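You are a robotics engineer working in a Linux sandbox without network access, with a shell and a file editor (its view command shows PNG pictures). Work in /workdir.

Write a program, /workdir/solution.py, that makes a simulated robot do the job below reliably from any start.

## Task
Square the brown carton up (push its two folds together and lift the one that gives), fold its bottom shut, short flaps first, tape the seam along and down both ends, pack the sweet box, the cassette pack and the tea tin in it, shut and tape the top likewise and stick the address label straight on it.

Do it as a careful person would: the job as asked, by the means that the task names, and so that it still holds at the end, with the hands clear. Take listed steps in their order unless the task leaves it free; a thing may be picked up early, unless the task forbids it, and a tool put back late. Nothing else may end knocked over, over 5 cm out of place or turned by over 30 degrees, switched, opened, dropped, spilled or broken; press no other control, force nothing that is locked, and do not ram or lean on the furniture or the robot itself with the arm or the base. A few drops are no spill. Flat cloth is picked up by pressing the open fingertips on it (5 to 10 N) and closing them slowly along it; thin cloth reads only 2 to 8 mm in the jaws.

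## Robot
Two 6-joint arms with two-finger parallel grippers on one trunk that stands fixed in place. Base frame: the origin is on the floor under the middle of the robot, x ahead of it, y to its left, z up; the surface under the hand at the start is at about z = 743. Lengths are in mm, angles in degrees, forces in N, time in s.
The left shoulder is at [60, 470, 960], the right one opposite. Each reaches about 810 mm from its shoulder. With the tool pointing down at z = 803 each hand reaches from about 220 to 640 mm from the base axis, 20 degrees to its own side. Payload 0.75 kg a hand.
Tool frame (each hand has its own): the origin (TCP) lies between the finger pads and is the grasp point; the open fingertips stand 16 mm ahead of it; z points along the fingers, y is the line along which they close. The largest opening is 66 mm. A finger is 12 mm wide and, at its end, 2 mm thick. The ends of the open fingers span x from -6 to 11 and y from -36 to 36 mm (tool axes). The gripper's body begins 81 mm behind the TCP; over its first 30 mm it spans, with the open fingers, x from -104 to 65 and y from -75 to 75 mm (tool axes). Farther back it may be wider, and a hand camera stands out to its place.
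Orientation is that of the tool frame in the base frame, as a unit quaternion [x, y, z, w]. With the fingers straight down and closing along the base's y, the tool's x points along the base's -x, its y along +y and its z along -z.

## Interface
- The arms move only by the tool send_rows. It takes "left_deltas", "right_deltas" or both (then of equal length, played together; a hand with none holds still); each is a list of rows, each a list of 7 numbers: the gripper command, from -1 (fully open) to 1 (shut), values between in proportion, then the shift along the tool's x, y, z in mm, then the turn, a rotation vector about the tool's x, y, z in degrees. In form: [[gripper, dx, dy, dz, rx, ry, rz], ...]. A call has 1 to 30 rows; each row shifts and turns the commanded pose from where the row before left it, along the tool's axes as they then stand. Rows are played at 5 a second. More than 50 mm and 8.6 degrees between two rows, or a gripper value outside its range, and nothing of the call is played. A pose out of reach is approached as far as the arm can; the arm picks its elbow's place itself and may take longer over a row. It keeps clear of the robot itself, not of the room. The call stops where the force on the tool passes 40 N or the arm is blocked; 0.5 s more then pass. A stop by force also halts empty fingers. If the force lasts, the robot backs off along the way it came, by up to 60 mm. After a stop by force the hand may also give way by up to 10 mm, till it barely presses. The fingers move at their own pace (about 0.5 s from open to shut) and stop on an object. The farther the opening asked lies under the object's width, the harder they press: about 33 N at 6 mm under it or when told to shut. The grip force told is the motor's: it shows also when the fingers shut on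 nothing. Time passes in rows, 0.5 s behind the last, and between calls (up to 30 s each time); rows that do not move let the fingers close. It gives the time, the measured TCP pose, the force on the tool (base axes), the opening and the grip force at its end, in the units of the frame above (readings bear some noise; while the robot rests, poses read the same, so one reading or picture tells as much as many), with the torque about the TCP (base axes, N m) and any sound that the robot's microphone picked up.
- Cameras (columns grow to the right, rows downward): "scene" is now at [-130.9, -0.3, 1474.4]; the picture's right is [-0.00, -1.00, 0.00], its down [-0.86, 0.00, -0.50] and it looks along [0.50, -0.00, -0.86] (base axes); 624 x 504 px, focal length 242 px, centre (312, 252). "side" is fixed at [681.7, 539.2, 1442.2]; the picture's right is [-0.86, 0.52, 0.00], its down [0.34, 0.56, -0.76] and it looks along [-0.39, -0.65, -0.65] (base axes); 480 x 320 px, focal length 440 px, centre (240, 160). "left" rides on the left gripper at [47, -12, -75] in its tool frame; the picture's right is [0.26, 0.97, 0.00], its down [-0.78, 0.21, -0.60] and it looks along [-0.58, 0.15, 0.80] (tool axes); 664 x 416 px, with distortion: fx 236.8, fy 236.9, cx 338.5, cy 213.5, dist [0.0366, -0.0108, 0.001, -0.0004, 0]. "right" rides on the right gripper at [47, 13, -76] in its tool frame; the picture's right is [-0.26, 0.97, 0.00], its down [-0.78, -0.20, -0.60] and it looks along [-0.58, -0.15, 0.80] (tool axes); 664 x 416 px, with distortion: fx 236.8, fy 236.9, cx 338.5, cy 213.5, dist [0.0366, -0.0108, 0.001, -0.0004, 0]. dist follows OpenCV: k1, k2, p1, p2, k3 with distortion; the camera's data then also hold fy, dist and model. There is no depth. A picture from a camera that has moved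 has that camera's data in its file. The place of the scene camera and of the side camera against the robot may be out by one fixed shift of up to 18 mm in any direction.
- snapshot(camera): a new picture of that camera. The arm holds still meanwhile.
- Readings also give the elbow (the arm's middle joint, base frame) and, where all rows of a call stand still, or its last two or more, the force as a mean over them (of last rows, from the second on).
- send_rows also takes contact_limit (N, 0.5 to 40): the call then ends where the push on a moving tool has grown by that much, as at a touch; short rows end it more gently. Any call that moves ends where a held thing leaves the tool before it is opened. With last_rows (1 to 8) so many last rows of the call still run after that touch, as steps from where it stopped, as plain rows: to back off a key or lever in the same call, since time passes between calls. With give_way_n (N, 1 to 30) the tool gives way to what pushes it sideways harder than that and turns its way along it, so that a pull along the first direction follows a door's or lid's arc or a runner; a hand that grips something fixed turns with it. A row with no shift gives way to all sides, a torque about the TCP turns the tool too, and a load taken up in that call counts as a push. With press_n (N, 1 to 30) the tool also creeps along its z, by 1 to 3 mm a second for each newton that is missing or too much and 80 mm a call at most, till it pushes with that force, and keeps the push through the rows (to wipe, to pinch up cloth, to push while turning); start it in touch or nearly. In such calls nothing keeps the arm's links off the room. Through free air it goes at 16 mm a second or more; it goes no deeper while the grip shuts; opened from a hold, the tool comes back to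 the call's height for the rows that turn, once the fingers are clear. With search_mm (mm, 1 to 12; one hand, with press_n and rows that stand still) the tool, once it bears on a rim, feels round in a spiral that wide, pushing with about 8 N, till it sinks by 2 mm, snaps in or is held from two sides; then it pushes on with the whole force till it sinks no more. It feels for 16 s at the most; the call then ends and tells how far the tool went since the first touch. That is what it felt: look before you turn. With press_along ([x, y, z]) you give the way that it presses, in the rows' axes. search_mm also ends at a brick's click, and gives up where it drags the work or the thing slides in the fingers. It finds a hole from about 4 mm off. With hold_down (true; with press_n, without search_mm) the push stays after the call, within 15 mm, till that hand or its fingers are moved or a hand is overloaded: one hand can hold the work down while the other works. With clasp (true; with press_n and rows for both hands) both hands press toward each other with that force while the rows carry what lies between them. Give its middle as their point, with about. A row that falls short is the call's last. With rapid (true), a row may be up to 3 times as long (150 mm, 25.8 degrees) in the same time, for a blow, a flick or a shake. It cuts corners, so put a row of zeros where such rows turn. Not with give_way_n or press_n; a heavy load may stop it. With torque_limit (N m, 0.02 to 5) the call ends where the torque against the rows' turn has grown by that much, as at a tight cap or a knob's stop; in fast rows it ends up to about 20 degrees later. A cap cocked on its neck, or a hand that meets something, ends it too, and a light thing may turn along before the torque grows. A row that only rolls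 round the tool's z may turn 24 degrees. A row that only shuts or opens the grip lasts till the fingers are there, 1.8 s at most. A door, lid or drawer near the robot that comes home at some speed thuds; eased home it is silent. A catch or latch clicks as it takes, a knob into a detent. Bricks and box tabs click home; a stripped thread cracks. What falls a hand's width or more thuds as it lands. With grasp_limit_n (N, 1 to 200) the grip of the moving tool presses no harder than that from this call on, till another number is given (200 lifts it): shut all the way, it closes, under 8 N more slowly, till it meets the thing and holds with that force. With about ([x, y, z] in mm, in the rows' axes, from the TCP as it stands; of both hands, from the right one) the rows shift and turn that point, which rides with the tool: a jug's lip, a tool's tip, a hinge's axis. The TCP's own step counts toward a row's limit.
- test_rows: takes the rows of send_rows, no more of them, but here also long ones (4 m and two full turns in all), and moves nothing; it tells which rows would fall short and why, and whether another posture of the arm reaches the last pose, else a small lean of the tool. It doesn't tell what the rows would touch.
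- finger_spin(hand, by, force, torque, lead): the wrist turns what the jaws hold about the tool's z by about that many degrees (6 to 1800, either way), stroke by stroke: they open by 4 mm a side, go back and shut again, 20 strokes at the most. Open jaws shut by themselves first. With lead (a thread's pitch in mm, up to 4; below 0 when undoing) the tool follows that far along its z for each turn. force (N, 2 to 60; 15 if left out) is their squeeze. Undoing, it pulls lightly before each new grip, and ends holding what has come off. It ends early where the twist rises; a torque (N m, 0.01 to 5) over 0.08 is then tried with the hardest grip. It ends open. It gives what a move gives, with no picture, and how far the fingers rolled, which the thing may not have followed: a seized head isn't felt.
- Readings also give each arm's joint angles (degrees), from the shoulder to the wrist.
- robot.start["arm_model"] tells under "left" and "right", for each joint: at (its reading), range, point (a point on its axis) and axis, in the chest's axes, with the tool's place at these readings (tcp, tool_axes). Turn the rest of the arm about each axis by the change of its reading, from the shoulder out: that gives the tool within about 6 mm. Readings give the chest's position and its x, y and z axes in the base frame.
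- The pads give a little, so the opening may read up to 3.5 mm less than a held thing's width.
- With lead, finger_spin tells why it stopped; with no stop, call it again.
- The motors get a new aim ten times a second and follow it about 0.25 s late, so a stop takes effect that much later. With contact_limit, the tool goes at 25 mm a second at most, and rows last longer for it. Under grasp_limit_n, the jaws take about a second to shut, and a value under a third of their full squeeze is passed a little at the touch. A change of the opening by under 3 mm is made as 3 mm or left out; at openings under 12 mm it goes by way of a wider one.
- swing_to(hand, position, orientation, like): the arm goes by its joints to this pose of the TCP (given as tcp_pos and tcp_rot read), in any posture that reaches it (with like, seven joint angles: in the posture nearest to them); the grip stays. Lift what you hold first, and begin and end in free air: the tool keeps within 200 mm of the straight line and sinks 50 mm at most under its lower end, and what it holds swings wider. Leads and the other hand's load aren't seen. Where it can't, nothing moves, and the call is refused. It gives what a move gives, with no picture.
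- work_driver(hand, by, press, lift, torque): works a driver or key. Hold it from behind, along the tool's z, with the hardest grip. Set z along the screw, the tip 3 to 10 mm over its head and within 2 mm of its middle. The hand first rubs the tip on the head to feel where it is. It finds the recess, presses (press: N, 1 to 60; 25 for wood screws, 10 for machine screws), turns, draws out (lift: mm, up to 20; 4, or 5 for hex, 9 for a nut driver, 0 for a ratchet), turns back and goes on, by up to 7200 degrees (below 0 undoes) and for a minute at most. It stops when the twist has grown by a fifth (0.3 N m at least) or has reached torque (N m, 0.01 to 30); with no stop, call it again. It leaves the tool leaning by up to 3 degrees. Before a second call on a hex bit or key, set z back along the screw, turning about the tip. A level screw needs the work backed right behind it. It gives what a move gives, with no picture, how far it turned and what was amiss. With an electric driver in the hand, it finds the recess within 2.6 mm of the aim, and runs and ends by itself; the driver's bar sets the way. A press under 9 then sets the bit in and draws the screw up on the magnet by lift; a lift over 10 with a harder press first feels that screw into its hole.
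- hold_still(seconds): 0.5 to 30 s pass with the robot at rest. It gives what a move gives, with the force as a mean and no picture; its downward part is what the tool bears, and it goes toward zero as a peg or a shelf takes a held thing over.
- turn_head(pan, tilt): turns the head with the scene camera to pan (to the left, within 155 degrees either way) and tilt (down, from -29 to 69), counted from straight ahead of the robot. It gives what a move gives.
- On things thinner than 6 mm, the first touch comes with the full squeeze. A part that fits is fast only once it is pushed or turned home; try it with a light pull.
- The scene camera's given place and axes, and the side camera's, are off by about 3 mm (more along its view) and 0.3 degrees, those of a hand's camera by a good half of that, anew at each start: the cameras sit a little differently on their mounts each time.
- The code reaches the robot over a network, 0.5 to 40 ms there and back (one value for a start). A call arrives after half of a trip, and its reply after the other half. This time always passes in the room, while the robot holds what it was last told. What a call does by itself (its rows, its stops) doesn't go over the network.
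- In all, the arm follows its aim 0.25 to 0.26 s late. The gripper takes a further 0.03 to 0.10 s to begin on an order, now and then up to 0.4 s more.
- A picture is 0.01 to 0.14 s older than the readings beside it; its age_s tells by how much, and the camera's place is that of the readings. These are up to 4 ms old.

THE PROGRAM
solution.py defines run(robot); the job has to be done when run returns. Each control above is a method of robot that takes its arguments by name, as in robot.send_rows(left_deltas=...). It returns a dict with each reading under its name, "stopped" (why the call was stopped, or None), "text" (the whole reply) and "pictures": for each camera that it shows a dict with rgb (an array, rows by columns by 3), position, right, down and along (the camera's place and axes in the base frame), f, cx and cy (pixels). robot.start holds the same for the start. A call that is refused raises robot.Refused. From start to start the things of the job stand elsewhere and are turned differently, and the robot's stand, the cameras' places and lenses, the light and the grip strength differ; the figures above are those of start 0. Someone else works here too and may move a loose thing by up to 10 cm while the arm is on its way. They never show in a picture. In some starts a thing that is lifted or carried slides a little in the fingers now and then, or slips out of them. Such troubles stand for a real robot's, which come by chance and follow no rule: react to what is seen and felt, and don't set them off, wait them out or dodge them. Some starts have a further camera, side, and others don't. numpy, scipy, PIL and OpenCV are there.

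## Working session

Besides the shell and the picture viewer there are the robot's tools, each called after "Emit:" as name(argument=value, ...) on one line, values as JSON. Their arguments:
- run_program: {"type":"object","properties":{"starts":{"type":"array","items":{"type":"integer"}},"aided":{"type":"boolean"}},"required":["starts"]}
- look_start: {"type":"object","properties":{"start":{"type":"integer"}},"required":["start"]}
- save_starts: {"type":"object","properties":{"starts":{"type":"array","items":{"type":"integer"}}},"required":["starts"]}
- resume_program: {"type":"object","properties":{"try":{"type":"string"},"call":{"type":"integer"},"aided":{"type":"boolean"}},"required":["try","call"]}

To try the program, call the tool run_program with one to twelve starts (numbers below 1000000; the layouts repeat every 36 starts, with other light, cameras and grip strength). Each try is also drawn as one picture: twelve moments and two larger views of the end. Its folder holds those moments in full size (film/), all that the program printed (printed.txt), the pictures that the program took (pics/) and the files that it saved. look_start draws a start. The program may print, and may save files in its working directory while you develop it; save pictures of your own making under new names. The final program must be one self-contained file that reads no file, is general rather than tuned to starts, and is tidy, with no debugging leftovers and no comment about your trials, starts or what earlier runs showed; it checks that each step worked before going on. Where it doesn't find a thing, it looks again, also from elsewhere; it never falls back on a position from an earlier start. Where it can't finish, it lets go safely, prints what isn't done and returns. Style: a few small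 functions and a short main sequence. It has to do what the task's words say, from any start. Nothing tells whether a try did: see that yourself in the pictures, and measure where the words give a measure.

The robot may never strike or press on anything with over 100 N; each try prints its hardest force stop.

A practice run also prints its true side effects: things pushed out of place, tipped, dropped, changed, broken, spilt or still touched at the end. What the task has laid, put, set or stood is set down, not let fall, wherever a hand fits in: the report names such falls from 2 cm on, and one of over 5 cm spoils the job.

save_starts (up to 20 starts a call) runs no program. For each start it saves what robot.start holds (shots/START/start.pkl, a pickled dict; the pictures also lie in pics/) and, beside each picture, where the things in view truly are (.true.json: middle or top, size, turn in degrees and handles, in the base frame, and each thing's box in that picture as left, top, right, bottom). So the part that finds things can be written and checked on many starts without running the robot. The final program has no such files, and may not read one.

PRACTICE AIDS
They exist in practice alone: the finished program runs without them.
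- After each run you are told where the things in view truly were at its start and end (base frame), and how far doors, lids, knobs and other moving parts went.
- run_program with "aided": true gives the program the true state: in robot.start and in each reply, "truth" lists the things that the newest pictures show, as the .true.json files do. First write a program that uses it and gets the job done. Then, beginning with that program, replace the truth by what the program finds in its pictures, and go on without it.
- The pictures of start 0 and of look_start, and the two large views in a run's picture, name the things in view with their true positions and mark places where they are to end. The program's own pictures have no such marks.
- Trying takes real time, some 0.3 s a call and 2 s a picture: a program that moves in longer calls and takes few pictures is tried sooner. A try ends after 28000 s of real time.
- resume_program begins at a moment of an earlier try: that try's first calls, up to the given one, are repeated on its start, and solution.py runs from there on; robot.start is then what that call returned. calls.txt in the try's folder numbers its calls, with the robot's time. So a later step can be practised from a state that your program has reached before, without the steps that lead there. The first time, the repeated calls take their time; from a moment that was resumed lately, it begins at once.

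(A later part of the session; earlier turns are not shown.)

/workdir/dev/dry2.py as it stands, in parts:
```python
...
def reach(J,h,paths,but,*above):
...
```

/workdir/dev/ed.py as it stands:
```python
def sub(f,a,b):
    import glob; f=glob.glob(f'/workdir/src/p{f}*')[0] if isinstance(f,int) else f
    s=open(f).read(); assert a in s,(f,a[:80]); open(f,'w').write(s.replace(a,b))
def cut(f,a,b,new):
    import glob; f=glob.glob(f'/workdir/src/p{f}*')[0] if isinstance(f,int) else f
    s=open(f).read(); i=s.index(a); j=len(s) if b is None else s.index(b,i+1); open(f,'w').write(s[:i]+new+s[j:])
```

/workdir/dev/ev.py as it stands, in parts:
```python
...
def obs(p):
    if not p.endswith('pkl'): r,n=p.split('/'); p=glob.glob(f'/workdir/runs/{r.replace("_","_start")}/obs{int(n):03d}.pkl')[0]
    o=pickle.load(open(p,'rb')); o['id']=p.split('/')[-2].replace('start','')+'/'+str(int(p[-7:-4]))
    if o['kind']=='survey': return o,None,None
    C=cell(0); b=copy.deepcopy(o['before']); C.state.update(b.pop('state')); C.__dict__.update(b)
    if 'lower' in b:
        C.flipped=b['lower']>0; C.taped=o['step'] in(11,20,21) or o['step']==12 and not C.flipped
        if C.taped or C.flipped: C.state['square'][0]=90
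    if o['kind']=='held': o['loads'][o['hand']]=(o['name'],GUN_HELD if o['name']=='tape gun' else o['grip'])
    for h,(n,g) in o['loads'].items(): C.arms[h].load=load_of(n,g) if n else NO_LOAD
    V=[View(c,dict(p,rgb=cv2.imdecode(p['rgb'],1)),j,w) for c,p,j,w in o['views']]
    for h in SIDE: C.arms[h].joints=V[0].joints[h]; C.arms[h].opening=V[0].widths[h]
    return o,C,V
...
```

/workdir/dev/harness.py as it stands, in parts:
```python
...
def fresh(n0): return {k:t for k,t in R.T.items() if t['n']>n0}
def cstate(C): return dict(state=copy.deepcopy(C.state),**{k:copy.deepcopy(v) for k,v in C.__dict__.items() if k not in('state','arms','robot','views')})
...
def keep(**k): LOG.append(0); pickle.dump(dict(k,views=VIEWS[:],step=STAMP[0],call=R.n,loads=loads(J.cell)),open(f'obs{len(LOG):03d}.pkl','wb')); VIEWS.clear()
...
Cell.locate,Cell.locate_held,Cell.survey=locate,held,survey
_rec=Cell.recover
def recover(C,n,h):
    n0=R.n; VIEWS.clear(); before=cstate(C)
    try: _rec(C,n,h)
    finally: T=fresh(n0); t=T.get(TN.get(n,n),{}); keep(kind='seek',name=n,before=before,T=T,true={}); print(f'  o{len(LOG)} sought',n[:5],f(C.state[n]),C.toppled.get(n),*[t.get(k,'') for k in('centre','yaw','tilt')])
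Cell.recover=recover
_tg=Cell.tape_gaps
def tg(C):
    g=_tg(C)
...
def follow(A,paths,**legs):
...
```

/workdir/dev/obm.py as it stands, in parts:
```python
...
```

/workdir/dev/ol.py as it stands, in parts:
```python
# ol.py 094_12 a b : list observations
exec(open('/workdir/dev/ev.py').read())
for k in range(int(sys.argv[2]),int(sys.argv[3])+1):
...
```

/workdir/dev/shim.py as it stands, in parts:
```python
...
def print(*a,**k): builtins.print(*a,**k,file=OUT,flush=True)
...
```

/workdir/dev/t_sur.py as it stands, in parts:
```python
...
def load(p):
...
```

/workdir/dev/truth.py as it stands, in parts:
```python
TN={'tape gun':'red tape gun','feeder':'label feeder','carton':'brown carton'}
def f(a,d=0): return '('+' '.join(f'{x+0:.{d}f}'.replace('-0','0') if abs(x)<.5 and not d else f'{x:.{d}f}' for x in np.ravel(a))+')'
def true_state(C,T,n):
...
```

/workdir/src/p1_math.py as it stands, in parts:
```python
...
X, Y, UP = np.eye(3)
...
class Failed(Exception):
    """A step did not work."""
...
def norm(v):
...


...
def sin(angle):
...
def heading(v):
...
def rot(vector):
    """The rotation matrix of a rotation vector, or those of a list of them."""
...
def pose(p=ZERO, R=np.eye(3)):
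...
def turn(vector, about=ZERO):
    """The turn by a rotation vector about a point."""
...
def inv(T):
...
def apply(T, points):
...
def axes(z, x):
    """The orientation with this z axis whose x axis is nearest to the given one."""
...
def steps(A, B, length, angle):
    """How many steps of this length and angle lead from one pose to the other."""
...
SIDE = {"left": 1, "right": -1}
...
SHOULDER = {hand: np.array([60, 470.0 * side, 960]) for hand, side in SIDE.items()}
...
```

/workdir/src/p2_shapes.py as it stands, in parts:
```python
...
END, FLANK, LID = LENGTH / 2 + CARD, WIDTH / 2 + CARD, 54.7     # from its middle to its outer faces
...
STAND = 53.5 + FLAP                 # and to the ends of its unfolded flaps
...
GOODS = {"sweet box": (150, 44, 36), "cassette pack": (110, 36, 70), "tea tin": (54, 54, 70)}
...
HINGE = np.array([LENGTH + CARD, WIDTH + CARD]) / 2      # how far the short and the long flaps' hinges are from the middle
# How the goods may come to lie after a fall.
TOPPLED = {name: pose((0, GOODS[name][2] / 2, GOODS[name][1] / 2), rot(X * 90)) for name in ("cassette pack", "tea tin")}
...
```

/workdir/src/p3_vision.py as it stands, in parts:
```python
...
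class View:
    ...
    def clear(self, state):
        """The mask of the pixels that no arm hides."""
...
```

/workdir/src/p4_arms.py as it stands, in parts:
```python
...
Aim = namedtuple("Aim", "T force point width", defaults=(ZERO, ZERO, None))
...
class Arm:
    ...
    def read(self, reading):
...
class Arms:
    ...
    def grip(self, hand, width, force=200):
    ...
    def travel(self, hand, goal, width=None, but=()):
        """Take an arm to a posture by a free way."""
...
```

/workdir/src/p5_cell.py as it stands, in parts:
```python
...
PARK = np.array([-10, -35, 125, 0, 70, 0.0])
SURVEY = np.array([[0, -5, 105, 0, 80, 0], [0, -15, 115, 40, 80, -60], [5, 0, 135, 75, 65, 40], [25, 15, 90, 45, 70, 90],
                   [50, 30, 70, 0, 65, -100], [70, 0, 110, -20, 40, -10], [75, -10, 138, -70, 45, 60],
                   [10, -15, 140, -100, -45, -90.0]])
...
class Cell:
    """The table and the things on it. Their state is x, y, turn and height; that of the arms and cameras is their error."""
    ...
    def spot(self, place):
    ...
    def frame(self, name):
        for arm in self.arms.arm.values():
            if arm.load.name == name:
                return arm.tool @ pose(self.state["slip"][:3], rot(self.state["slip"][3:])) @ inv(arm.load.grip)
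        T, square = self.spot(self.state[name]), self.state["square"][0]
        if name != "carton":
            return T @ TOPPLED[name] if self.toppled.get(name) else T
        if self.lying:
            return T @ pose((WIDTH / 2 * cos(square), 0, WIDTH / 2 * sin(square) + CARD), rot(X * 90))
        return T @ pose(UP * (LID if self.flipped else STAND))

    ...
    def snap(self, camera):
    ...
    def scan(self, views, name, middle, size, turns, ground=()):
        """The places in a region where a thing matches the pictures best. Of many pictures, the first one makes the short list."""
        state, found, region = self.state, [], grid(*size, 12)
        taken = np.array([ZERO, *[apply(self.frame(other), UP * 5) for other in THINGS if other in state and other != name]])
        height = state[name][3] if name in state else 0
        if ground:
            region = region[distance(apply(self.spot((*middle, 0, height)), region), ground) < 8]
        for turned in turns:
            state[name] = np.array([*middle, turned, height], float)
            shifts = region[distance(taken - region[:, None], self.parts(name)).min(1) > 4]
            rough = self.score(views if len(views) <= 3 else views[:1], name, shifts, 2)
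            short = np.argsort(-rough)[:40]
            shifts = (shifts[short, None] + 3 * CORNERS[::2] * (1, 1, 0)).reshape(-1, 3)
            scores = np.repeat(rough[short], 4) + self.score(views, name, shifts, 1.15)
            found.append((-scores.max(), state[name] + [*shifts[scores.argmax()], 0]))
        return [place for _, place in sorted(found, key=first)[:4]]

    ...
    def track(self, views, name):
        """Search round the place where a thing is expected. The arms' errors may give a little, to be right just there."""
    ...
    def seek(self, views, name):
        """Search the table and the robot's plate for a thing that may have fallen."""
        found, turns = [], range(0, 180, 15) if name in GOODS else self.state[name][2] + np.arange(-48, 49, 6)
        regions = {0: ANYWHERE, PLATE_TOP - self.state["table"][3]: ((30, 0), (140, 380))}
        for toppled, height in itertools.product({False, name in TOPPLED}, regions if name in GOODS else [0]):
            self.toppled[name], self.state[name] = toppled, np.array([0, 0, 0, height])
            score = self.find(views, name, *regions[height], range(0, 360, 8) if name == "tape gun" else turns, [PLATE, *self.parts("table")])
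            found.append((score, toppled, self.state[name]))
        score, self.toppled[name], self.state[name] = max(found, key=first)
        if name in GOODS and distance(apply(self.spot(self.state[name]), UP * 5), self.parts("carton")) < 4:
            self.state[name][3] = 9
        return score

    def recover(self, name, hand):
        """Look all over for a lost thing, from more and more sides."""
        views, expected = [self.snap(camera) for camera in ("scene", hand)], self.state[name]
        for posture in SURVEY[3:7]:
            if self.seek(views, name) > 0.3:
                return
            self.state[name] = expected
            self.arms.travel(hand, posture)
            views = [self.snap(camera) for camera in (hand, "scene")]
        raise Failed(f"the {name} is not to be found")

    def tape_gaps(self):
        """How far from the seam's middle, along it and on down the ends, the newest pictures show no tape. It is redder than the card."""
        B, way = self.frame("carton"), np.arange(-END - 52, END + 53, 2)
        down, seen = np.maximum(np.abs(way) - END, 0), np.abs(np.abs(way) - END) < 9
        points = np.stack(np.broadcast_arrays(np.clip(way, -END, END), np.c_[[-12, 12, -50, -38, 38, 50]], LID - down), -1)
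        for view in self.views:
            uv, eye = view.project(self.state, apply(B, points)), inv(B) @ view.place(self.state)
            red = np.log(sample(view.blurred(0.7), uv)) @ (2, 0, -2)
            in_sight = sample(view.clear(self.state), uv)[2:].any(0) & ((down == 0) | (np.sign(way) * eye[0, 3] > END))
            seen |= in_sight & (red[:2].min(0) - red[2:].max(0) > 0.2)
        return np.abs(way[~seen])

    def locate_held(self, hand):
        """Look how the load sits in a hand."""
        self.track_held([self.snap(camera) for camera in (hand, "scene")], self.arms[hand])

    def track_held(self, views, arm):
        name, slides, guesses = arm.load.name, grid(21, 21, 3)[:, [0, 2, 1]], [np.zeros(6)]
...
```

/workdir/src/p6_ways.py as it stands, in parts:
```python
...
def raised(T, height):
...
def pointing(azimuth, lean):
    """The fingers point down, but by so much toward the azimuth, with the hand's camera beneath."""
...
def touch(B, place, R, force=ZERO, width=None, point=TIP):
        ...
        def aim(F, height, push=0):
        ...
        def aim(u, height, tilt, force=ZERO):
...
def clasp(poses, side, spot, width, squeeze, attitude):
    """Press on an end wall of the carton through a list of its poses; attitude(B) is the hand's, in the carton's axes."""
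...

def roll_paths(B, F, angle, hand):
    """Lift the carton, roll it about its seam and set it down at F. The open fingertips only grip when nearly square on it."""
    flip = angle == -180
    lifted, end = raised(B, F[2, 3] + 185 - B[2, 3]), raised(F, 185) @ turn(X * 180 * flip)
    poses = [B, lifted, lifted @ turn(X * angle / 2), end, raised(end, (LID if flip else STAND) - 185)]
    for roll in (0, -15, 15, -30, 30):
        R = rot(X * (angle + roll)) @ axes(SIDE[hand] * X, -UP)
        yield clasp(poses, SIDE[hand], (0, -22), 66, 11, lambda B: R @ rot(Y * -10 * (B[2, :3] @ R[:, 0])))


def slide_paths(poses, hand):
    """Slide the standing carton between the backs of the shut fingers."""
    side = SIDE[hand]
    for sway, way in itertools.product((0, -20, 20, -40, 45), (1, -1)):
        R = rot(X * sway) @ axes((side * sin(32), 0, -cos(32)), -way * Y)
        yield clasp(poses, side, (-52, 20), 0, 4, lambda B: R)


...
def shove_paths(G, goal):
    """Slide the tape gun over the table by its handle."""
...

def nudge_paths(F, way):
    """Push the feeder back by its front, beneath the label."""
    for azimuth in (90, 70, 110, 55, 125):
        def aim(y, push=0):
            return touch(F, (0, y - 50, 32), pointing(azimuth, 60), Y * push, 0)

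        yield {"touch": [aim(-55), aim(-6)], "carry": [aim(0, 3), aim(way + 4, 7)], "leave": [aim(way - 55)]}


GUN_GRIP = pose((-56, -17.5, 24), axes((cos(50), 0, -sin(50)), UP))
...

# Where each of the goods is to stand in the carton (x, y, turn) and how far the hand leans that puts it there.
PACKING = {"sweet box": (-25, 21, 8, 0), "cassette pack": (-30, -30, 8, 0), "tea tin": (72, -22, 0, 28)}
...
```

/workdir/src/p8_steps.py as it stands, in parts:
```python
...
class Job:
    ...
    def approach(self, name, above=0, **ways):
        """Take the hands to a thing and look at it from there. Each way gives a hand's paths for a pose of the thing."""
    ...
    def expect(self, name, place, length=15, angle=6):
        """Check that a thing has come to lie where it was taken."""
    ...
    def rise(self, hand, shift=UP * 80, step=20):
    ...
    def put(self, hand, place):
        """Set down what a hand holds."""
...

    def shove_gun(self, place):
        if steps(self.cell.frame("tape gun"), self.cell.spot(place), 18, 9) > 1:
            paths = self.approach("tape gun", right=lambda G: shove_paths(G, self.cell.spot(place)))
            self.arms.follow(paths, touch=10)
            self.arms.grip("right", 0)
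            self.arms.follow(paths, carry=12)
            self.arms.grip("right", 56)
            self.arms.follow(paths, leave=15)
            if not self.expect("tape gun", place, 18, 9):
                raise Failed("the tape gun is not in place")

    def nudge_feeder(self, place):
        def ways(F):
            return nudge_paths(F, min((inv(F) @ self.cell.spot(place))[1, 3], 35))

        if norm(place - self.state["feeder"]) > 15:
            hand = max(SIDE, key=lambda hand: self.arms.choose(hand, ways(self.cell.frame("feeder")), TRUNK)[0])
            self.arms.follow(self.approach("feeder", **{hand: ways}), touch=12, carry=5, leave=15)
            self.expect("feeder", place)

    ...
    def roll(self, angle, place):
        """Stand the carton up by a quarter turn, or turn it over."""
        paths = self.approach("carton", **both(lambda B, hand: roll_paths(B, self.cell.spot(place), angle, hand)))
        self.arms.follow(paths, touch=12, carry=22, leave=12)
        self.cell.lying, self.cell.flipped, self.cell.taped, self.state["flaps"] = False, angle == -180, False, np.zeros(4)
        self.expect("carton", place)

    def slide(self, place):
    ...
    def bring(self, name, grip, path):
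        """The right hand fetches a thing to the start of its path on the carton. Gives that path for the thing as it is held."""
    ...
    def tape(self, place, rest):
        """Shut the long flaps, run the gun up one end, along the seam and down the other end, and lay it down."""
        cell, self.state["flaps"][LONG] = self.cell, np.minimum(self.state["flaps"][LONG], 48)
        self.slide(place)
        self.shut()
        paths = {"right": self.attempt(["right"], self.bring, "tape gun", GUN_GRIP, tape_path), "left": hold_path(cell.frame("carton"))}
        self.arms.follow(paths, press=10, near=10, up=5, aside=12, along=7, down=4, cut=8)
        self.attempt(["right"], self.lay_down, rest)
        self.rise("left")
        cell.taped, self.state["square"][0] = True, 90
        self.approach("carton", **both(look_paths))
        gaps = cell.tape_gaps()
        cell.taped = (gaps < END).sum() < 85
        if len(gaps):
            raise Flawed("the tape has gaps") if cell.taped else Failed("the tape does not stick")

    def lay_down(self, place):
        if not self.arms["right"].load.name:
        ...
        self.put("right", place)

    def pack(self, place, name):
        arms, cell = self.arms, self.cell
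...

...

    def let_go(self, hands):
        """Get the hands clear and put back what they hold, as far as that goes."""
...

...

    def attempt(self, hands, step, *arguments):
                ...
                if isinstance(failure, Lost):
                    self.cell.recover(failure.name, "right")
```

View /workdir/v/a.png

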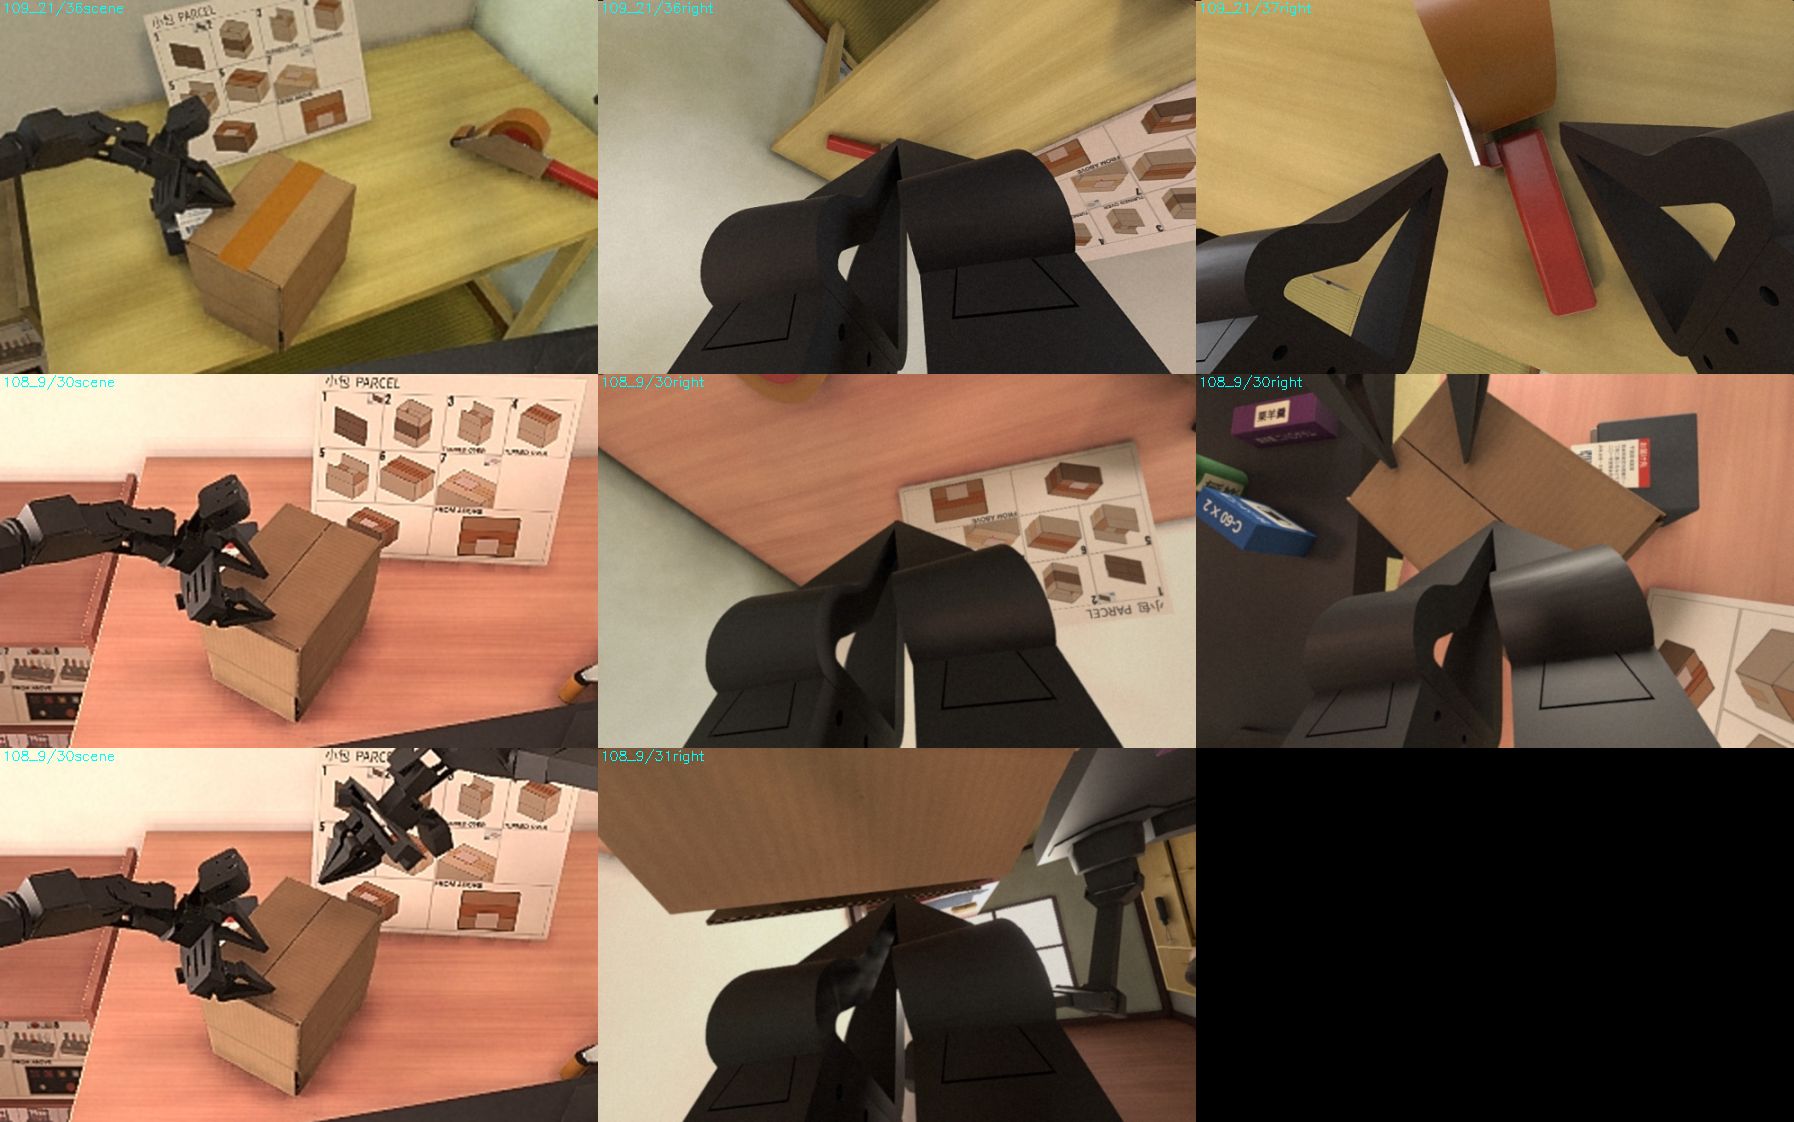

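```bash
cd /workdir && grep -n "toppled\|TOPPLED" src/*.py dev/*.py | cut -c1-200; cat > /tmp/e.py <<'E'
exec(open('/workdir/dev/ed.py').read())
cut(2,'# How the goods may come to lie','\nOFFERED','''# How things may come to lie after a fall: rolled about their length by some angle.
TOPPLED = {name: {90: pose((0, GOODS[name][2] / 2, GOODS[name][1] / 2), rot(X * 90))} for name in ("cassette pack", "tea tin")}
TOPPLED["tape gun"] = {roll: pose(UP * height, rot(Y * pitch) @ rot(X * roll)) @ pose(UP * -28)
                       for roll, pitch, height in ((90, -7, 45.5), (180, 2, 27), (-90, -21.7, 49))}
''')
sub(5,'return T @ TOPPLED[name] if self.toppled.get(name) else T','return T @ TOPPLED[name][self.toppled[name]] if self.toppled.get(name) else T')
sub(5,'itertools.product({False, name in TOPPLED},','itertools.product([0, *TOPPLED.get(name, ())],')
E
python3 /tmp/e.py; sed -i "s/C.__dict__.update(b)$/C.__dict__.update(b); C.toppled={k:90 if v is True else v for k,v in C.toppled.items()}/" dev/ev.py
cat > /tmp/t.py <<'E'
exec(open('/workdir/dev/ev.py').read())
import re
ims=[]; L=[]
for p in sorted(glob.glob('/workdir/runs/*/out.txt')):
    L+=[p.split('/')[-2].replace('start','')+'/'+m for m in re.findall(r'o(\d+) sought (?!cart)',open(p).read())]
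for i in L[int(sys.argv[1])::2]:
    try: o,C,V=obs(i)
    except Exception as e: print(i,e); continue
    n=o['name']; _f=C.find; S=[]
    def find(*a): s=_f(*a); S.append(s); return s
    C.find=find; t0=time.time()
    for k in range(0,len(V),2):
        S.clear(); C.seek(V[k:k+2],n); t=o['T'].get(TN.get(n,n),{})
        print(i,n[:5],f(S,2),f(C.state[n]),C.toppled[n],*[t.get(k) for k in('centre','yaw','tilt')],round(time.time()-t0),flush=True)
E
(OMP_NUM_THREADS=1 timeout 500 python3 /tmp/t.py 0 & OMP_NUM_THREADS=1 timeout 500 python3 /tmp/t.py 1; wait) | sort
```

```text
src/p2_shapes.py:107:TOPPLED = {name: pose((0, GOODS[name][2] / 2, GOODS[name][1] / 2), rot(X * 90)) for name in ("cassette pack", "tea tin")}
src/p5_cell.py:30:        self.lying, self.flipped, self.taped, self.toppled, self.wood, self.views = True, False, False, {}, None, []
src/p5_cell.py:46:            return T @ TOPPLED[name] if self.toppled.get(name) else T
src/p5_cell.py:221:        for toppled, height in itertools.product({False, name in TOPPLED}, regions if name in GOODS else [0]):
src/p5_cell.py:222:            self.toppled[name], self.state[name] = toppled, np.array([0, 0, 0, height])
src/p5_cell.py:224:            found.append((score, toppled, self.state[name]))
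src/p5_cell.py:225:        score, self.toppled[name], self.state[name] = max(found, key=first)
src/p8_steps.py:87:        arm.load, self.state[name], self.cell.toppled[name] = NO_LOAD, np.array((*place, 0)[:4], float), False
src/p8_steps.py:103:        holds = [[55], [62]] if cell.toppled.get(name) else [[0], [20], [-20], [35], [-35], [38, 0.2], [-30, -0.2]]
src/p8_steps.py:109:        waiting = [name for name, place in places.items() if norm(SHELF - place).min() > 30 or self.cell.toppled.get(name)]
dev/harness.py:36:    finally: T=fresh(n0); t=T.get(TN.get(n,n),{}); keep(kind='seek',name=n,before=before,T=T,true={}); print(f'  o{len(LOG)} sought',n[:5],f(C.state[n]),C.toppled.get(n),*[t.get(k,''
090_11/11 sweet (0.56 0.09) (433 232 42 0) 0 [435.0, 231.0, 761.0] -138.0 0 2
090_8/3 casse (0.49 0.01 0.32 0.01) (445 252 8 0) 0 [446.0, 251.0, 766.0] -172.0 0 4
093_12/6 tea t (0.15 0.14 0.16 0.14) (542 19 105 0) 90 [181.0, 38.0, 72.0] -154.0 89 12
093_12/6 tea t (0.19 0.12 0.17 0.13) (775 -718 15 0) 0 [181.0, 38.0, 72.0] -154.0 89 4
093_12/6 tea t (0.19 0.13 0.27 0.19) (317 338 74 0) 90 [181.0, 38.0, 72.0] -154.0 89 16
093_12/6 tea t (0.21 0.14 0.20 0.19) (550 -4 165 0) 0 [181.0, 38.0, 72.0] -154.0 89 8
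093_12/6 tea t (0.23 0.13 0.29 0.15) (544 55 49 0) 90 [181.0, 38.0, 72.0] -154.0 89 20
093_15/13 tape  (0.75 0.44 0.42 0.37) (314 -706 -1 0) 0 [309.0, -705.0, 761.0] -1.0 0 9
094_2/36 tape  (0.73 0.40 0.62 0.44) (411 -547 22 0) 0 [415.0, -543.0, 777.0] 22.0 0 9
094_2/6 sweet (0.50 0.09) (369 72 0 0) 0 [370.0, 73.0, 766.0] -180.0 0 2
094_31/49 tea t (0.25 0.53 0.19 0.23) (-52 -1 60 81) 0 [-50.0, 0.0, 868.0] -106.0 0 3
094_4/3 casse (0.49 0.01 0.38 0.01) (487 169 93 0) 0 [488.0, 170.0, 781.0] 93.0 0 3
094_4/8 sweet (0.49 0.09) (406 -25 167 0) 0 [407.0, -24.0, 764.0] -13.0 0 2
094_6/31 tape  (0.75 0.39 0.60 0.41) (502 -584 354 0) 0 [508.0, -582.0, 762.0] -6.0 0 10
094_6/46 tape  (0.32 0.43 0.41 0.35) (488 -619 27 0) 90 None None None 8
107_13/13 tea t (0.47 0.13 0.61 0.20) (505 89 152 0) 90 [506.0, 90.0, 770.0] -29.0 89 3
107_13/15 tea t (0.39 0.11 0.61 0.20) (506 89 152 0) 90 [506.0, 90.0, 770.0] -29.0 89 3
107_13/17 tea t (0.44 0.11 0.60 0.22) (505 89 152 0) 90 [506.0, 90.0, 770.0] -29.0 89 3
107_13/3 tea t (0.41 0.09 0.61 0.13) (506 89 152 0) 90 [506.0, 90.0, 770.0] -29.0 89 4
107_13/8 sweet (0.54 0.10) (364 -7 13 0) 0 [366.0, -5.0, 762.0] 13.0 0 2
107_14/6 sweet (0.48 0.09) (297 2 6 0) 0 [297.0, -1.0, 749.0] -174.0 0 1
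107_22/38 tape  (0.78 0.41 0.63 0.42) (406 -615 18 0) 0 [398.0, -623.0, 779.0] 17.0 0 9
108_30/9 sweet (0.60 0.13) (418 118 91 0) 0 [420.0, 119.0, 753.0] 91.0 0 1
108_9/30 tape  (0.27 0.19 0.23 0.28) (581 168 338 0) -90 [218.0, -634.0, 774.0] 67.0 175 9
108_9/30 tape  (0.29 0.22 0.27 0.29) (581 168 338 0) -90 [218.0, -634.0, 774.0] 67.0 175 18
108_9/36 tape  (0.20 0.18 0.24 0.28) (580 167 338 0) -90 [206.0, -633.0, 774.0] 65.0 176 18
108_9/36 tape  (0.22 0.19 0.18 0.23) (550 -231 263 0) -90 [206.0, -633.0, 774.0] 65.0 176 9
108_9/42 tape  (0.22 0.19 0.19 0.29) (581 168 338 0) -90 [206.0, -633.0, 774.0] 65.0 176 9
108_9/42 tape  (0.26 0.13 0.22 0.28) (581 168 338 0) -90 [206.0, -633.0, 774.0] 65.0 176 18
109_20/11 sweet (0.16 0.50) (-43 9 0 87) 0 [-41.0, 8.0, 851.0] 0.0 0 2
109_21/32 tape  (0.62 0.50 0.62 0.49) (604 -651 27 0) 180 [592.0, -619.0, 760.0] 28.0 0 8
109_21/36 tape  (0.44 0.55 0.47 0.40) (594 -638 45 0) 90 [596.0, -638.0, 777.0] 46.0 90 8
109_21/38 tape  (0.34 0.52 0.39 0.32) (595 -640 45 0) 90 [596.0, -638.0, 777.0] 46.0 90 8
```

```bash
cd /workdir && cat > /tmp/e.py <<'E'
exec(open('/workdir/dev/ed.py').read())
sub(6,'def nudge_paths(','''def righting_paths(G, roll):
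    """Lay the fallen tape gun flat again. On its edge, it is tipped past its balance; upside down, it is reared on its roller and spun."""
    fallen = TOPPLED["tape gun"][roll]
    arc = [apply(turn(Y * angle, X * 165) @ fallen, (-135, -17.5, 28)) for angle in range(0, 66, 13)]
    for lean, spin, way in itertools.product((25, 10, 40, -5, -20), (0, 180), (1, -1)):
        R = pointing(0, lean) @ rot(UP * spin)
        poses = [turn(-X * roll * share, Y * 28 * sin(roll)) @ pose(apply(fallen, (-60, -17.5, 28)), R) for share in (0, 0.33, 0.66)]
        if roll == 180:
            poses = [pose(place, rot(pointing(0, 25)[:, 2] * way * angle) @ R)
                     for angle, places in ((0, arc), (90, arc[-1:]), (180, arc[::-1])) for place in places]
        aims = [Aim(G @ inv(fallen) @ T) for T in (poses[0] @ pose(UP * -65), *poses, poses[-1] @ pose(UP * -65))]
        yield {"touch": [aim._replace(width=56) for aim in aims[:2]], "carry": aims[2:-1], "leave": aims[-1:]}


def nudge_paths(''')
cut(6,'def roll_paths(','def slide_paths','''def roll_paths(B, F, angle, hand):
    """Lift the carton, roll it about its seam and set it down at F. The fingertips only grip when nearly square on it.

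    The left ones are close together, so that both of the right ones come to bear and the carton cannot pivot."""
    flip = angle == -180
    lifted, end = raised(B, F[2, 3] + 185 - B[2, 3]), raised(F, 185) @ turn(X * 180 * flip)
    poses = [B, lifted, lifted @ turn(X * angle / 2), end, raised(end, (LID if flip else STAND) - 185)]
    for roll in (0, -15, 15, -30, 30):
        R = rot(X * (angle + roll)) @ axes(SIDE[hand] * X, -UP)
        yield clasp(poses, SIDE[hand], (0, -22 if flip else -8), 26 if hand == "left" else 66, 11,
                    lambda B: R @ rot(Y * -10 * (B[2, :3] @ R[:, 0])))


''')
cut(8,'    def shove_gun(','    def nudge_feeder','''    def handle_gun(self, ways, force=200):
        paths = self.approach("tape gun", right=ways)
        self.arms.follow(paths, touch=10)
        self.arms.grip("right", 0, force)
        self.arms.follow(paths, carry=12)
        self.arms.grip("right", 56)
        self.arms.follow(paths, leave=15)

    def shove_gun(self, place):
        """Get the tape gun to lie flat at a place, unless it does."""
        cell = self.cell
        if cell.toppled.get("tape gun"):
            self.handle_gun(lambda G: righting_paths(G, cell.toppled["tape gun"]), 20)
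            self.rise("right")
            cell.recover("tape gun", "right")
        if cell.toppled.get("tape gun"):
            raise Failed("the tape gun does not lie flat")
        if steps(cell.frame("tape gun"), cell.spot(place), 18, 9) > 1:
            self.handle_gun(lambda G: shove_paths(G, cell.spot(place)))
            if not self.expect("tape gun", place, 18, 9):
                raise Failed("the tape gun is not in place")

''')
cut(8,'    def lay_down(','    def pack(','''    def fetch_gun(self, rest):
        self.shove_gun(rest)
        return self.bring("tape gun", GUN_GRIP, tape_path)

    def return_gun(self, rest):
        if self.arms["right"].load.name:
            self.put("right", rest)
        self.shove_gun(rest)

''')
sub(8,'self.bring, "tape gun", GUN_GRIP, tape_path)','self.fetch_gun, rest)')
sub(8,'self.lay_down, rest)','self.return_gun, rest)')
sub(8,'''        self.cell.lying, self.cell.flipped, self.cell.taped, self.state["flaps"] = False, angle == -180, False, np.zeros(4)
        self.expect("carton", place)
''','''        self.state.update(carton=np.array([*place, 0.0]), flaps=np.zeros(4))
        if not self.cell.rolled(angle == -180):
            raise Failed("the carton does not turn with the hands")
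''')
sub(8,'np.array((*place, 0)[:4], float), False','np.array((*place, 0)[:4], float), 0')
sub(5,'views if len(views) <= 3 else','views if len(views) < 10 else')
cut(5,'    def recover(','    def tape_gaps','''    def recover(self, name, hand):
        """Look all over for a lost thing: with the head and, unless it plainly stands upright, with a hand from many sides."""
        views, expected = [self.snap(camera) for camera in ("scene", hand)], self.state[name]
        if self.seek(views, name) > 0.4 and not self.toppled[name]:
            return
        for posture in SURVEY:
            with contextlib.suppress(Failed):
                self.arms.travel(hand, posture, None if self.arms[hand].load.name else 66)
                views.append(self.snap(hand))
        if self.seek(views, name) < 0.5:
            self.state[name] = expected
            raise Failed(f"the {name} is not to be found")

    def rolled(self, flipped):
        """Look whether the carton has come to stand as it was rolled, or is as it was before."""
        views, before, goal = [self.snap(camera) for camera in ("scene", *SIDE)], dict(self.state), (False, flipped, False)

        def fitted(stance):
            self.lying, self.flipped, self.taped = stance
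            self.state.update(before)
            return self.track(views, "carton") + 0.05 * (stance == goal), stance, dict(self.state)

        _, stance, best = max(map(fitted, (goal, (self.lying, self.flipped, self.taped))), key=first)
        self.lying, self.flipped, self.taped = stance
        self.state.update(best)
        return stance == goal

''')
sub(5,'found.append((score, toppled,','found.append((score * (0.93 if toppled else 1), toppled,')
E
python3 /tmp/e.py; FRESH=1 ./dall | awk '{printf "%s | ", $0}'; grep -o "!! *[0-9]* .\{50\}" runs/108_start9/out.txt | head; grep -o "11:tape@[0-9]*" runs/108_start9/out.txt; cat dev/shim.py
```

```text
KeyError pictures [(/dev/dry2.py, 45), (/p8_steps.py, 198), (c/p5_cell.py, 245), (c/p5_cell.py, 69)] | KeyError pictures [(/dev/dry2.py, 45), (/p8_steps.py, 198), (c/p5_cell.py, 245), (c/p5_cell.py, 69)] | !! 185 stopped in row 21 (right hand): the held thing lef
!! 238 stopped in row 21 (right hand): the held thing lef
11:tape@191
# ---- dev only
import builtins, pickle, time, traceback
np.set_printoptions(precision=1, suppress=True, linewidth=190)
OUT=open('out.txt','w')
def print(*a,**k): builtins.print(*a,**k,file=OUT,flush=True)
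class Rec:
    def __init__(s,r): s.r=r; s.start=r.start; s.Refused=r.Refused; s.T={}; s.n=0; s.last=r.start; s.pics=[]; s.note(r.start)
    def note(s,rep):
        for t in rep.get('truth') or []: s.T[t['name'].replace('brown carton ','')]=dict(t,n=s.n)
        for l in rep['text'].split('\n'):
            if 'heard' in l or 'out of reach' in l or 'clear' in l: print(f'[{s.n}',l.replace('heard: ','')[:100],end='] ')
        if rep['stopped']: print('   !!',s.n,rep['stopped'][:85],rep.get('left_wrist_force'),rep.get('right_wrist_force'))
        if 'left_width' in rep: s.last=rep
    def __getattr__(s,k):
        def f(**kw):
            s.n+=1
            try: rep=getattr(s.r,k)(**kw)
            except s.Refused as e: print(f'[{s.n} refused',str(e)[:60],end='] '); raise
            s.note(rep)
            return rep
        return f
```

```bash
cd /workdir && python3 - <<'E'
exec(open('/workdir/dev/ed.py').read())
sub('/workdir/dev/dry2.py','_P=Plan\n','def rolled(C,fl): C.lying,C.flipped,C.taped=False,fl,False; return True\nCell.rolled=rolled\n_P=Plan\n')
sub('/workdir/dev/harness.py','_tg=Cell.tape_gaps\n','''_ro=Cell.rolled
def rolled(C,fl):
    n0=R.n; VIEWS.clear(); before=cstate(C); ok=_ro(C,fl); T=fresh(n0); ts=true_state(C,T,'carton'); keep(kind='locate',name='carton',kw={},before=before,after=cstate(C),T=T,true=ts)
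    print('r'+f((C.state['carton']-before['state']['carton'])[:3])+'!'*(not ok),end=' '); return ok
Cell.rolled=rolled
_tg=Cell.tape_gaps
''')
sub('/workdir/dev/shim.py',"if rep['stopped']: print(","if rep['stopped'] and 'held thing left' in rep['stopped']: print(f'[{s.n} left]',end=' ')\n        elif rep['stopped']: print(")
E
FRESH=1 ./dall | awk '{printf "%s | ", $0}'; ./mk TRUTH=0 MAXF=6 DOG=2000 CK=runs/108_start9/ck11.pkl STOP=12
```

```text
0 ok (5) lab(0 -25 0) 9 | 1 ok (7) lab(0 -50 0) 14 | 2 ok (7) 6 | 3 ok (3) lab(0 -50 0) 9 | 4 ok (4) lab(0 -50 0) 8 | 5 ok (6) 6 | 6 ok (5) 9 | 7 ok (7) 7 | 8 ok (6) lab(0 -25 0) 11 | 9 ok (3)F 16 | 11 ok (4) 8 | 12 ok (6) shelve/r:-1 lab(0 -50 0) 10 | 13 ok (6) 7 | 14 ok (4) 6 | 15 ok (5) lab(0 -25 0) 10 | 16 ok (6) lab(0 -25 0) 7 | 17 ok (6) 7 | 18 ok (4) 9 | 19 ok (7) 7 | 20 ok (6) 6 | 21 ok (-1)F 22 | 22 ok (3) lab(0 -50 0) 7 | 23 ok (6) shelve/r:-3 7 | 24 ok (6) 6 | 25 ok (2) 10 | 26 ok (6) lab(0 -25 0) 8 | 27 ok (7) lab(0 -50 0) 13 | 28 ok (7) 7 | 29 ok (5) 6 | 30 ok (7) 7 | 31 ok (7) lab(0 -25 0) 10 | 32 ok (7) 7 | 33 ok (7) 7 | 34 ok (6) lab(0 -25 0) 8 | 35 ok (6) 7 | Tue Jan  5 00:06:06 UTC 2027
resume at call 191
```

Emit:
resume_program(try="108_start9", call=191, aided=true)

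```text
start 9: the program ran to its end; ended at 750 s after 127 calls; force stops 0; side effects: carton back bottom is still touched; carton front bottom is still touched; pc tea is still touched; pc sweet is still touched; pc tapes is still touched; picture: runs/112_start9/film.png
truly, at the start (base frame, mm): brown carton middle [302.0, -318.0, 749.0], turned -73.0 degrees; sweet box middle [380.0, -128.0, 765.0], turned -10.0 degrees; brown carton inside top [257.0, -332.0, 825.0], turned -73.0 degrees; cassette pack middle [360.0, 113.0, 782.0], turned 176.0 degrees; tea tin middle [334.0, -1.0, 782.0], turned 135.0 degrees; address label middle [485.0, -13.0, 822.0], turned -96.0 degrees; brown carton left wall middle [292.0, -285.0, 755.0], turned to 2.0 degrees (shut 90.0, open 0.0); brown carton front top flap middle [390.0, -292.0, 749.0], turned to 0.0 degrees (shut 90.0, open 0.0); brown carton left top flap middle [376.0, -260.0, 755.0], turned to 0.0 degrees (shut 90.0, open 0.0); brown carton back wall middle [345.0, -462.0, 758.0], turned to 178.0 degrees (shut 90.0, open 0.0); brown carton back top flap middle [432.0, -436.0, 758.0], turned to 0.0 degrees (shut 90.0, open 0.0); label feeder middle [523.0, -17.0, 784.0], turned -96.0 degrees; brown carton left bottom flap middle [208.0, -310.0, 755.0], turned to 0.0 degrees (shut 90.0, open 0.0); brown carton front bottom flap middle [215.0, -344.0, 749.0], turned to 0.0 degrees (shut 90.0, open 0.0); brown carton back bottom flap middle [257.0, -488.0, 758.0], turned to 0.0 degrees (shut 90.0, open 0.0); brown carton leaflet middle [631.0, -397.0, 880.0], turned -105.0 degrees
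truly, at the end (base frame, mm): brown carton middle [338.0, -162.0, 876.0], turned -42.0 degrees; sweet box middle [57.0, 78.0, 851.0], turned 0.0 degrees; brown carton inside top [389.0, -105.0, 923.0], turned -42.0 degrees; cassette pack middle [53.0, -85.0, 868.0], turned 151.0 degrees; tea tin middle [-57.0, -5.0, 868.0], turned 135.0 degrees; address label middle [522.0, -19.0, 822.0], turned -92.0 degrees; brown carton left bottom flap middle [334.0, -55.0, 917.0], turned to 102.1 degrees (shut 90.0, open 0.0); brown carton back bottom flap middle [415.0, -76.0, 928.0], turned to 91.1 degrees (shut 90.0, open 0.0); brown carton left wall middle [306.0, -30.0, 876.0], turned to 89.9 degrees (shut 90.0, open 0.0); brown carton front bottom flap middle [363.0, -134.0, 928.0], turned to 91.1 degrees (shut 90.0, open 0.0); brown carton back wall middle [441.0, -48.0, 876.0], turned to 90.1 degrees (shut 90.0, open 0.0); brown carton right bottom flap middle [444.0, -155.0, 917.0], turned to 102.1 degrees (shut 90.0, open 0.0); brown carton left top flap middle [307.0, -31.0, 788.0], turned to 1.3 degrees (shut 90.0, open 0.0); brown carton back top flap middle [440.0, -48.0, 785.0], turned to 0.3 degrees (shut 90.0, open 0.0); brown carton right wall middle [472.0, -180.0, 876.0], turned to 89.9 degrees (shut 90.0, open 0.0); brown carton right top flap middle [472.0, -180.0, 788.0], turned to 0.5 degrees (shut 90.0, open 0.0)
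truly, parts that move: brown carton left wall turns from 90 (shut) to 0 (open) degrees: 2 at the start, 2 to 135 on the way, 89.9 at the end; brown carton front top flap turns from 90 (shut) to 0 (open) degrees: 0 at the start, -0.3 to 3.8 on the way, 1.9 at the end; brown carton left top flap turns from 90 (shut) to 0 (open) degrees: 0 at the start, 0 to 3.6 on the way, 1.3 at the end; brown carton back wall turns from 90 (shut) to 0 (open) degrees: 178 at the start, 45 to 178 on the way, 90.1 at the end; brown carton back top flap turns from 90 (shut) to 0 (open) degrees: 0 at the start, -0.5 to 1.1 on the way, 0.3 at the end; brown carton left bottom flap turns from 90 (shut) to 0 (open) degrees: 0 at the start, 0 to 155.9 on the way, 102.1 at the end; brown carton front bottom flap turns from 90 (shut) to 0 (open) degrees: 0 at the start, 0 to 91.1 on the way, 91.1 at the end; brown carton back bottom flap turns from 90 (shut) to 0 (open) degrees: 0 at the start, -0.4 to 91.1 on the way, 91.1 at the end
```

```bash
cd /workdir && W=2000 ./o2; n=$(grep -o "o[0-9]* sought" runs/112_start9/out.txt | head -1 | tr -dc 0-9); OMP_NUM_THREADS=1 timeout 100 python3 dev/obm.py 4 0.7 112_9/$n
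```

```text
== 112_start9
11:tape@192 o5 carto (90) (91 100 51 99) (389 -104 -42) err (1) (1 0 -1 -20) (-1 0 0 0) o6 carto (90) (91 100 91 99) (389 -104 -42) err (-1) (-3 -1 -1 -21) (1 -2 0 0) [48 left] FAILED the tape gun is not where it should be fetch_gun bring approach o8 sought tape (249 -719 29 0) -90 FAILED the right hand does not get at the tape gun fetch_gun shove_gun handle_gun FAILED the right hand does not get at the tape gun fetch_gun shove_gun handle_gun FAILED the right hand does not get at the tape gun fetch_gun shove_gun handle_gun FAILED the right hand does not get at the tape gun tape attempt fetch_gun o10 carto (90) (91 101 54 101) (390 -104 -42) err (0) (-3 -3 -1 -22) (-2 1 0 0) o11 carto (90) (91 101 54 101) (390 -104 -42) err (1) (0 1 -2 -23) (-2 0 0 0) o12 carto (90) (91 102 91 102) (389 -105 -42) err (0) (-4 0 -2 -24) (1 -2 0 0) FAILED the right hand does not get at the tape gun fetch_gun shove_gun handle_gun FAILED the right hand does not get at the tape gun fetch_gun shove_gun handle_gun KeyError('too many failures') [('attempt', 1843), ('tape', 1764), ('attempt', 1845), ('let_go', 2017)] cpu 74 t 750.3 
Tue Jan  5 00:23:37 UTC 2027
```

View /workdir/v/a.png

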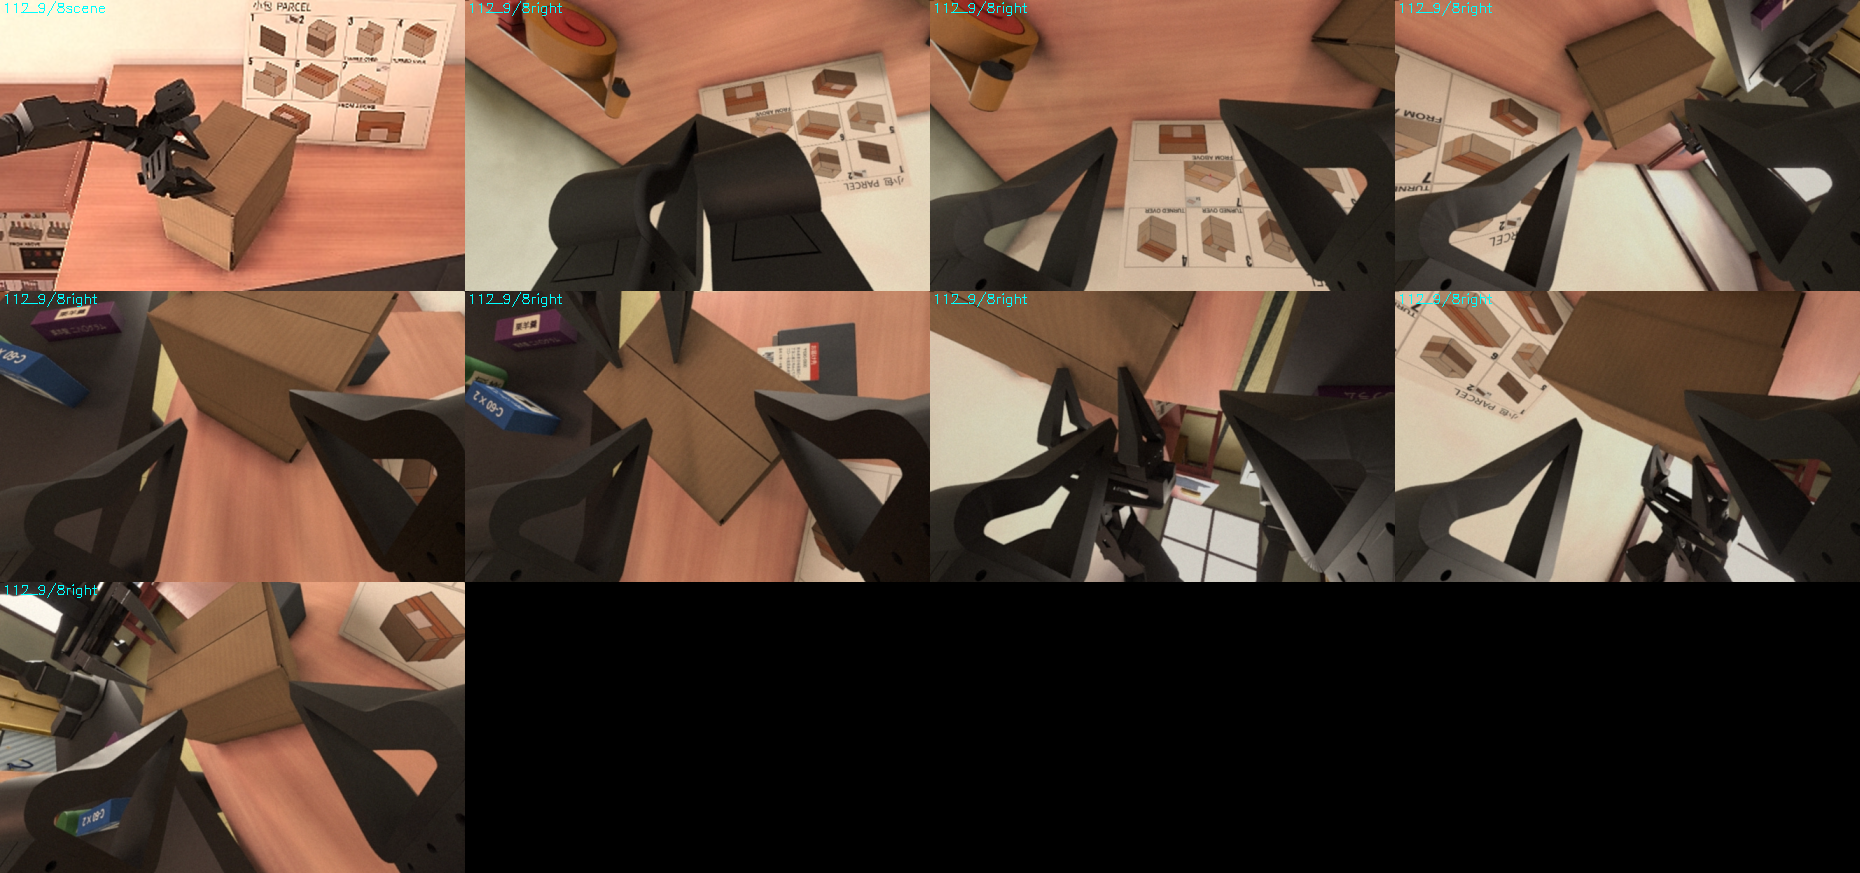

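```bash
cd /workdir && cat > /tmp/e.py <<'E'
exec(open('/workdir/dev/ed.py').read())
cut(5,'    def recover(','    def rolled(','')
sub(6,'# Where each of the goods is to stand','''def glance_paths(place, azimuth):
    """Look at a place from some way off."""
    for lean, turned in itertools.product((30, 10, 50, -15), (0, -25, 25)):
        yield {"at": [touch(pose(), place, pointing(azimuth + turned, lean), width=66, point=UP * 190)]}


# Where each of the goods is to stand''')
sub(8,'''    def let_go(self''','''    def recover(self, name, hands):
        """Look all over for a lost thing, from more and more sides, and closely where it seems to be."""
        cell, expected, hands = self.cell, self.state[name], [hand for hand in hands if not self.arms[hand].load.name]
        for posture, scout in zip([PARK, *SURVEY[[0, 3, 3, 5]]], itertools.cycle(hands[::-1])):
            with contextlib.suppress(Failed):
                self.arms.travel(scout, posture, 66)
            views = [cell.snap(camera) for camera in ("scene", *hands)]
            if cell.seek(views, name) < 0.25:
                continue
            place = cell.frame(name)[:3, 3]
            hand = min(hands, key=lambda hand: norm(place - SHOULDER[hand]))
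            for azimuth in heading(place - SHOULDER[hand]) + np.array([-50, 50]):
                with contextlib.suppress(Failed):
                    self.reach(hand, glance_paths(place, azimuth), ["table"])
                    views.append(cell.snap(hand))
            if cell.seek(views, name) > 0.55:
                return
        self.state[name] = expected
        raise Failed(f"the {name} is not to be found")

    def let_go(self''')
sub(8,'cell.recover("tape gun", "right")','self.recover("tape gun", ["right"])')
sub(8,'self.cell.recover(failure.name, "right")','self.recover(failure.name, hands)')
H='/workdir/dev/harness.py'
sub(H,'''_rec=Cell.recover
def recover(C,n,h):
    n0''','''_rec=Job.recover
def recover(J,n,h):
    C=J.cell; n0''')
sub(H,'try: _rec(C,n,h)','try: _rec(J,n,h)')
sub(H,'Cell.recover=recover','''Job.recover=recover
_sk=Cell.seek
def seek(C,V,n): s=_sk(C,V,n); print(f'[seek {s:.2f}',C.toppled[n],end='] '); return s
Cell.seek=seek''')
E
python3 /tmp/e.py; ./mk TRUTH=0 MAXF=4 DOG=2000 CK=runs/108_start9/ck11.pkl STOP=12
```

```text
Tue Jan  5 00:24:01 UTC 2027
resume at call 191
```

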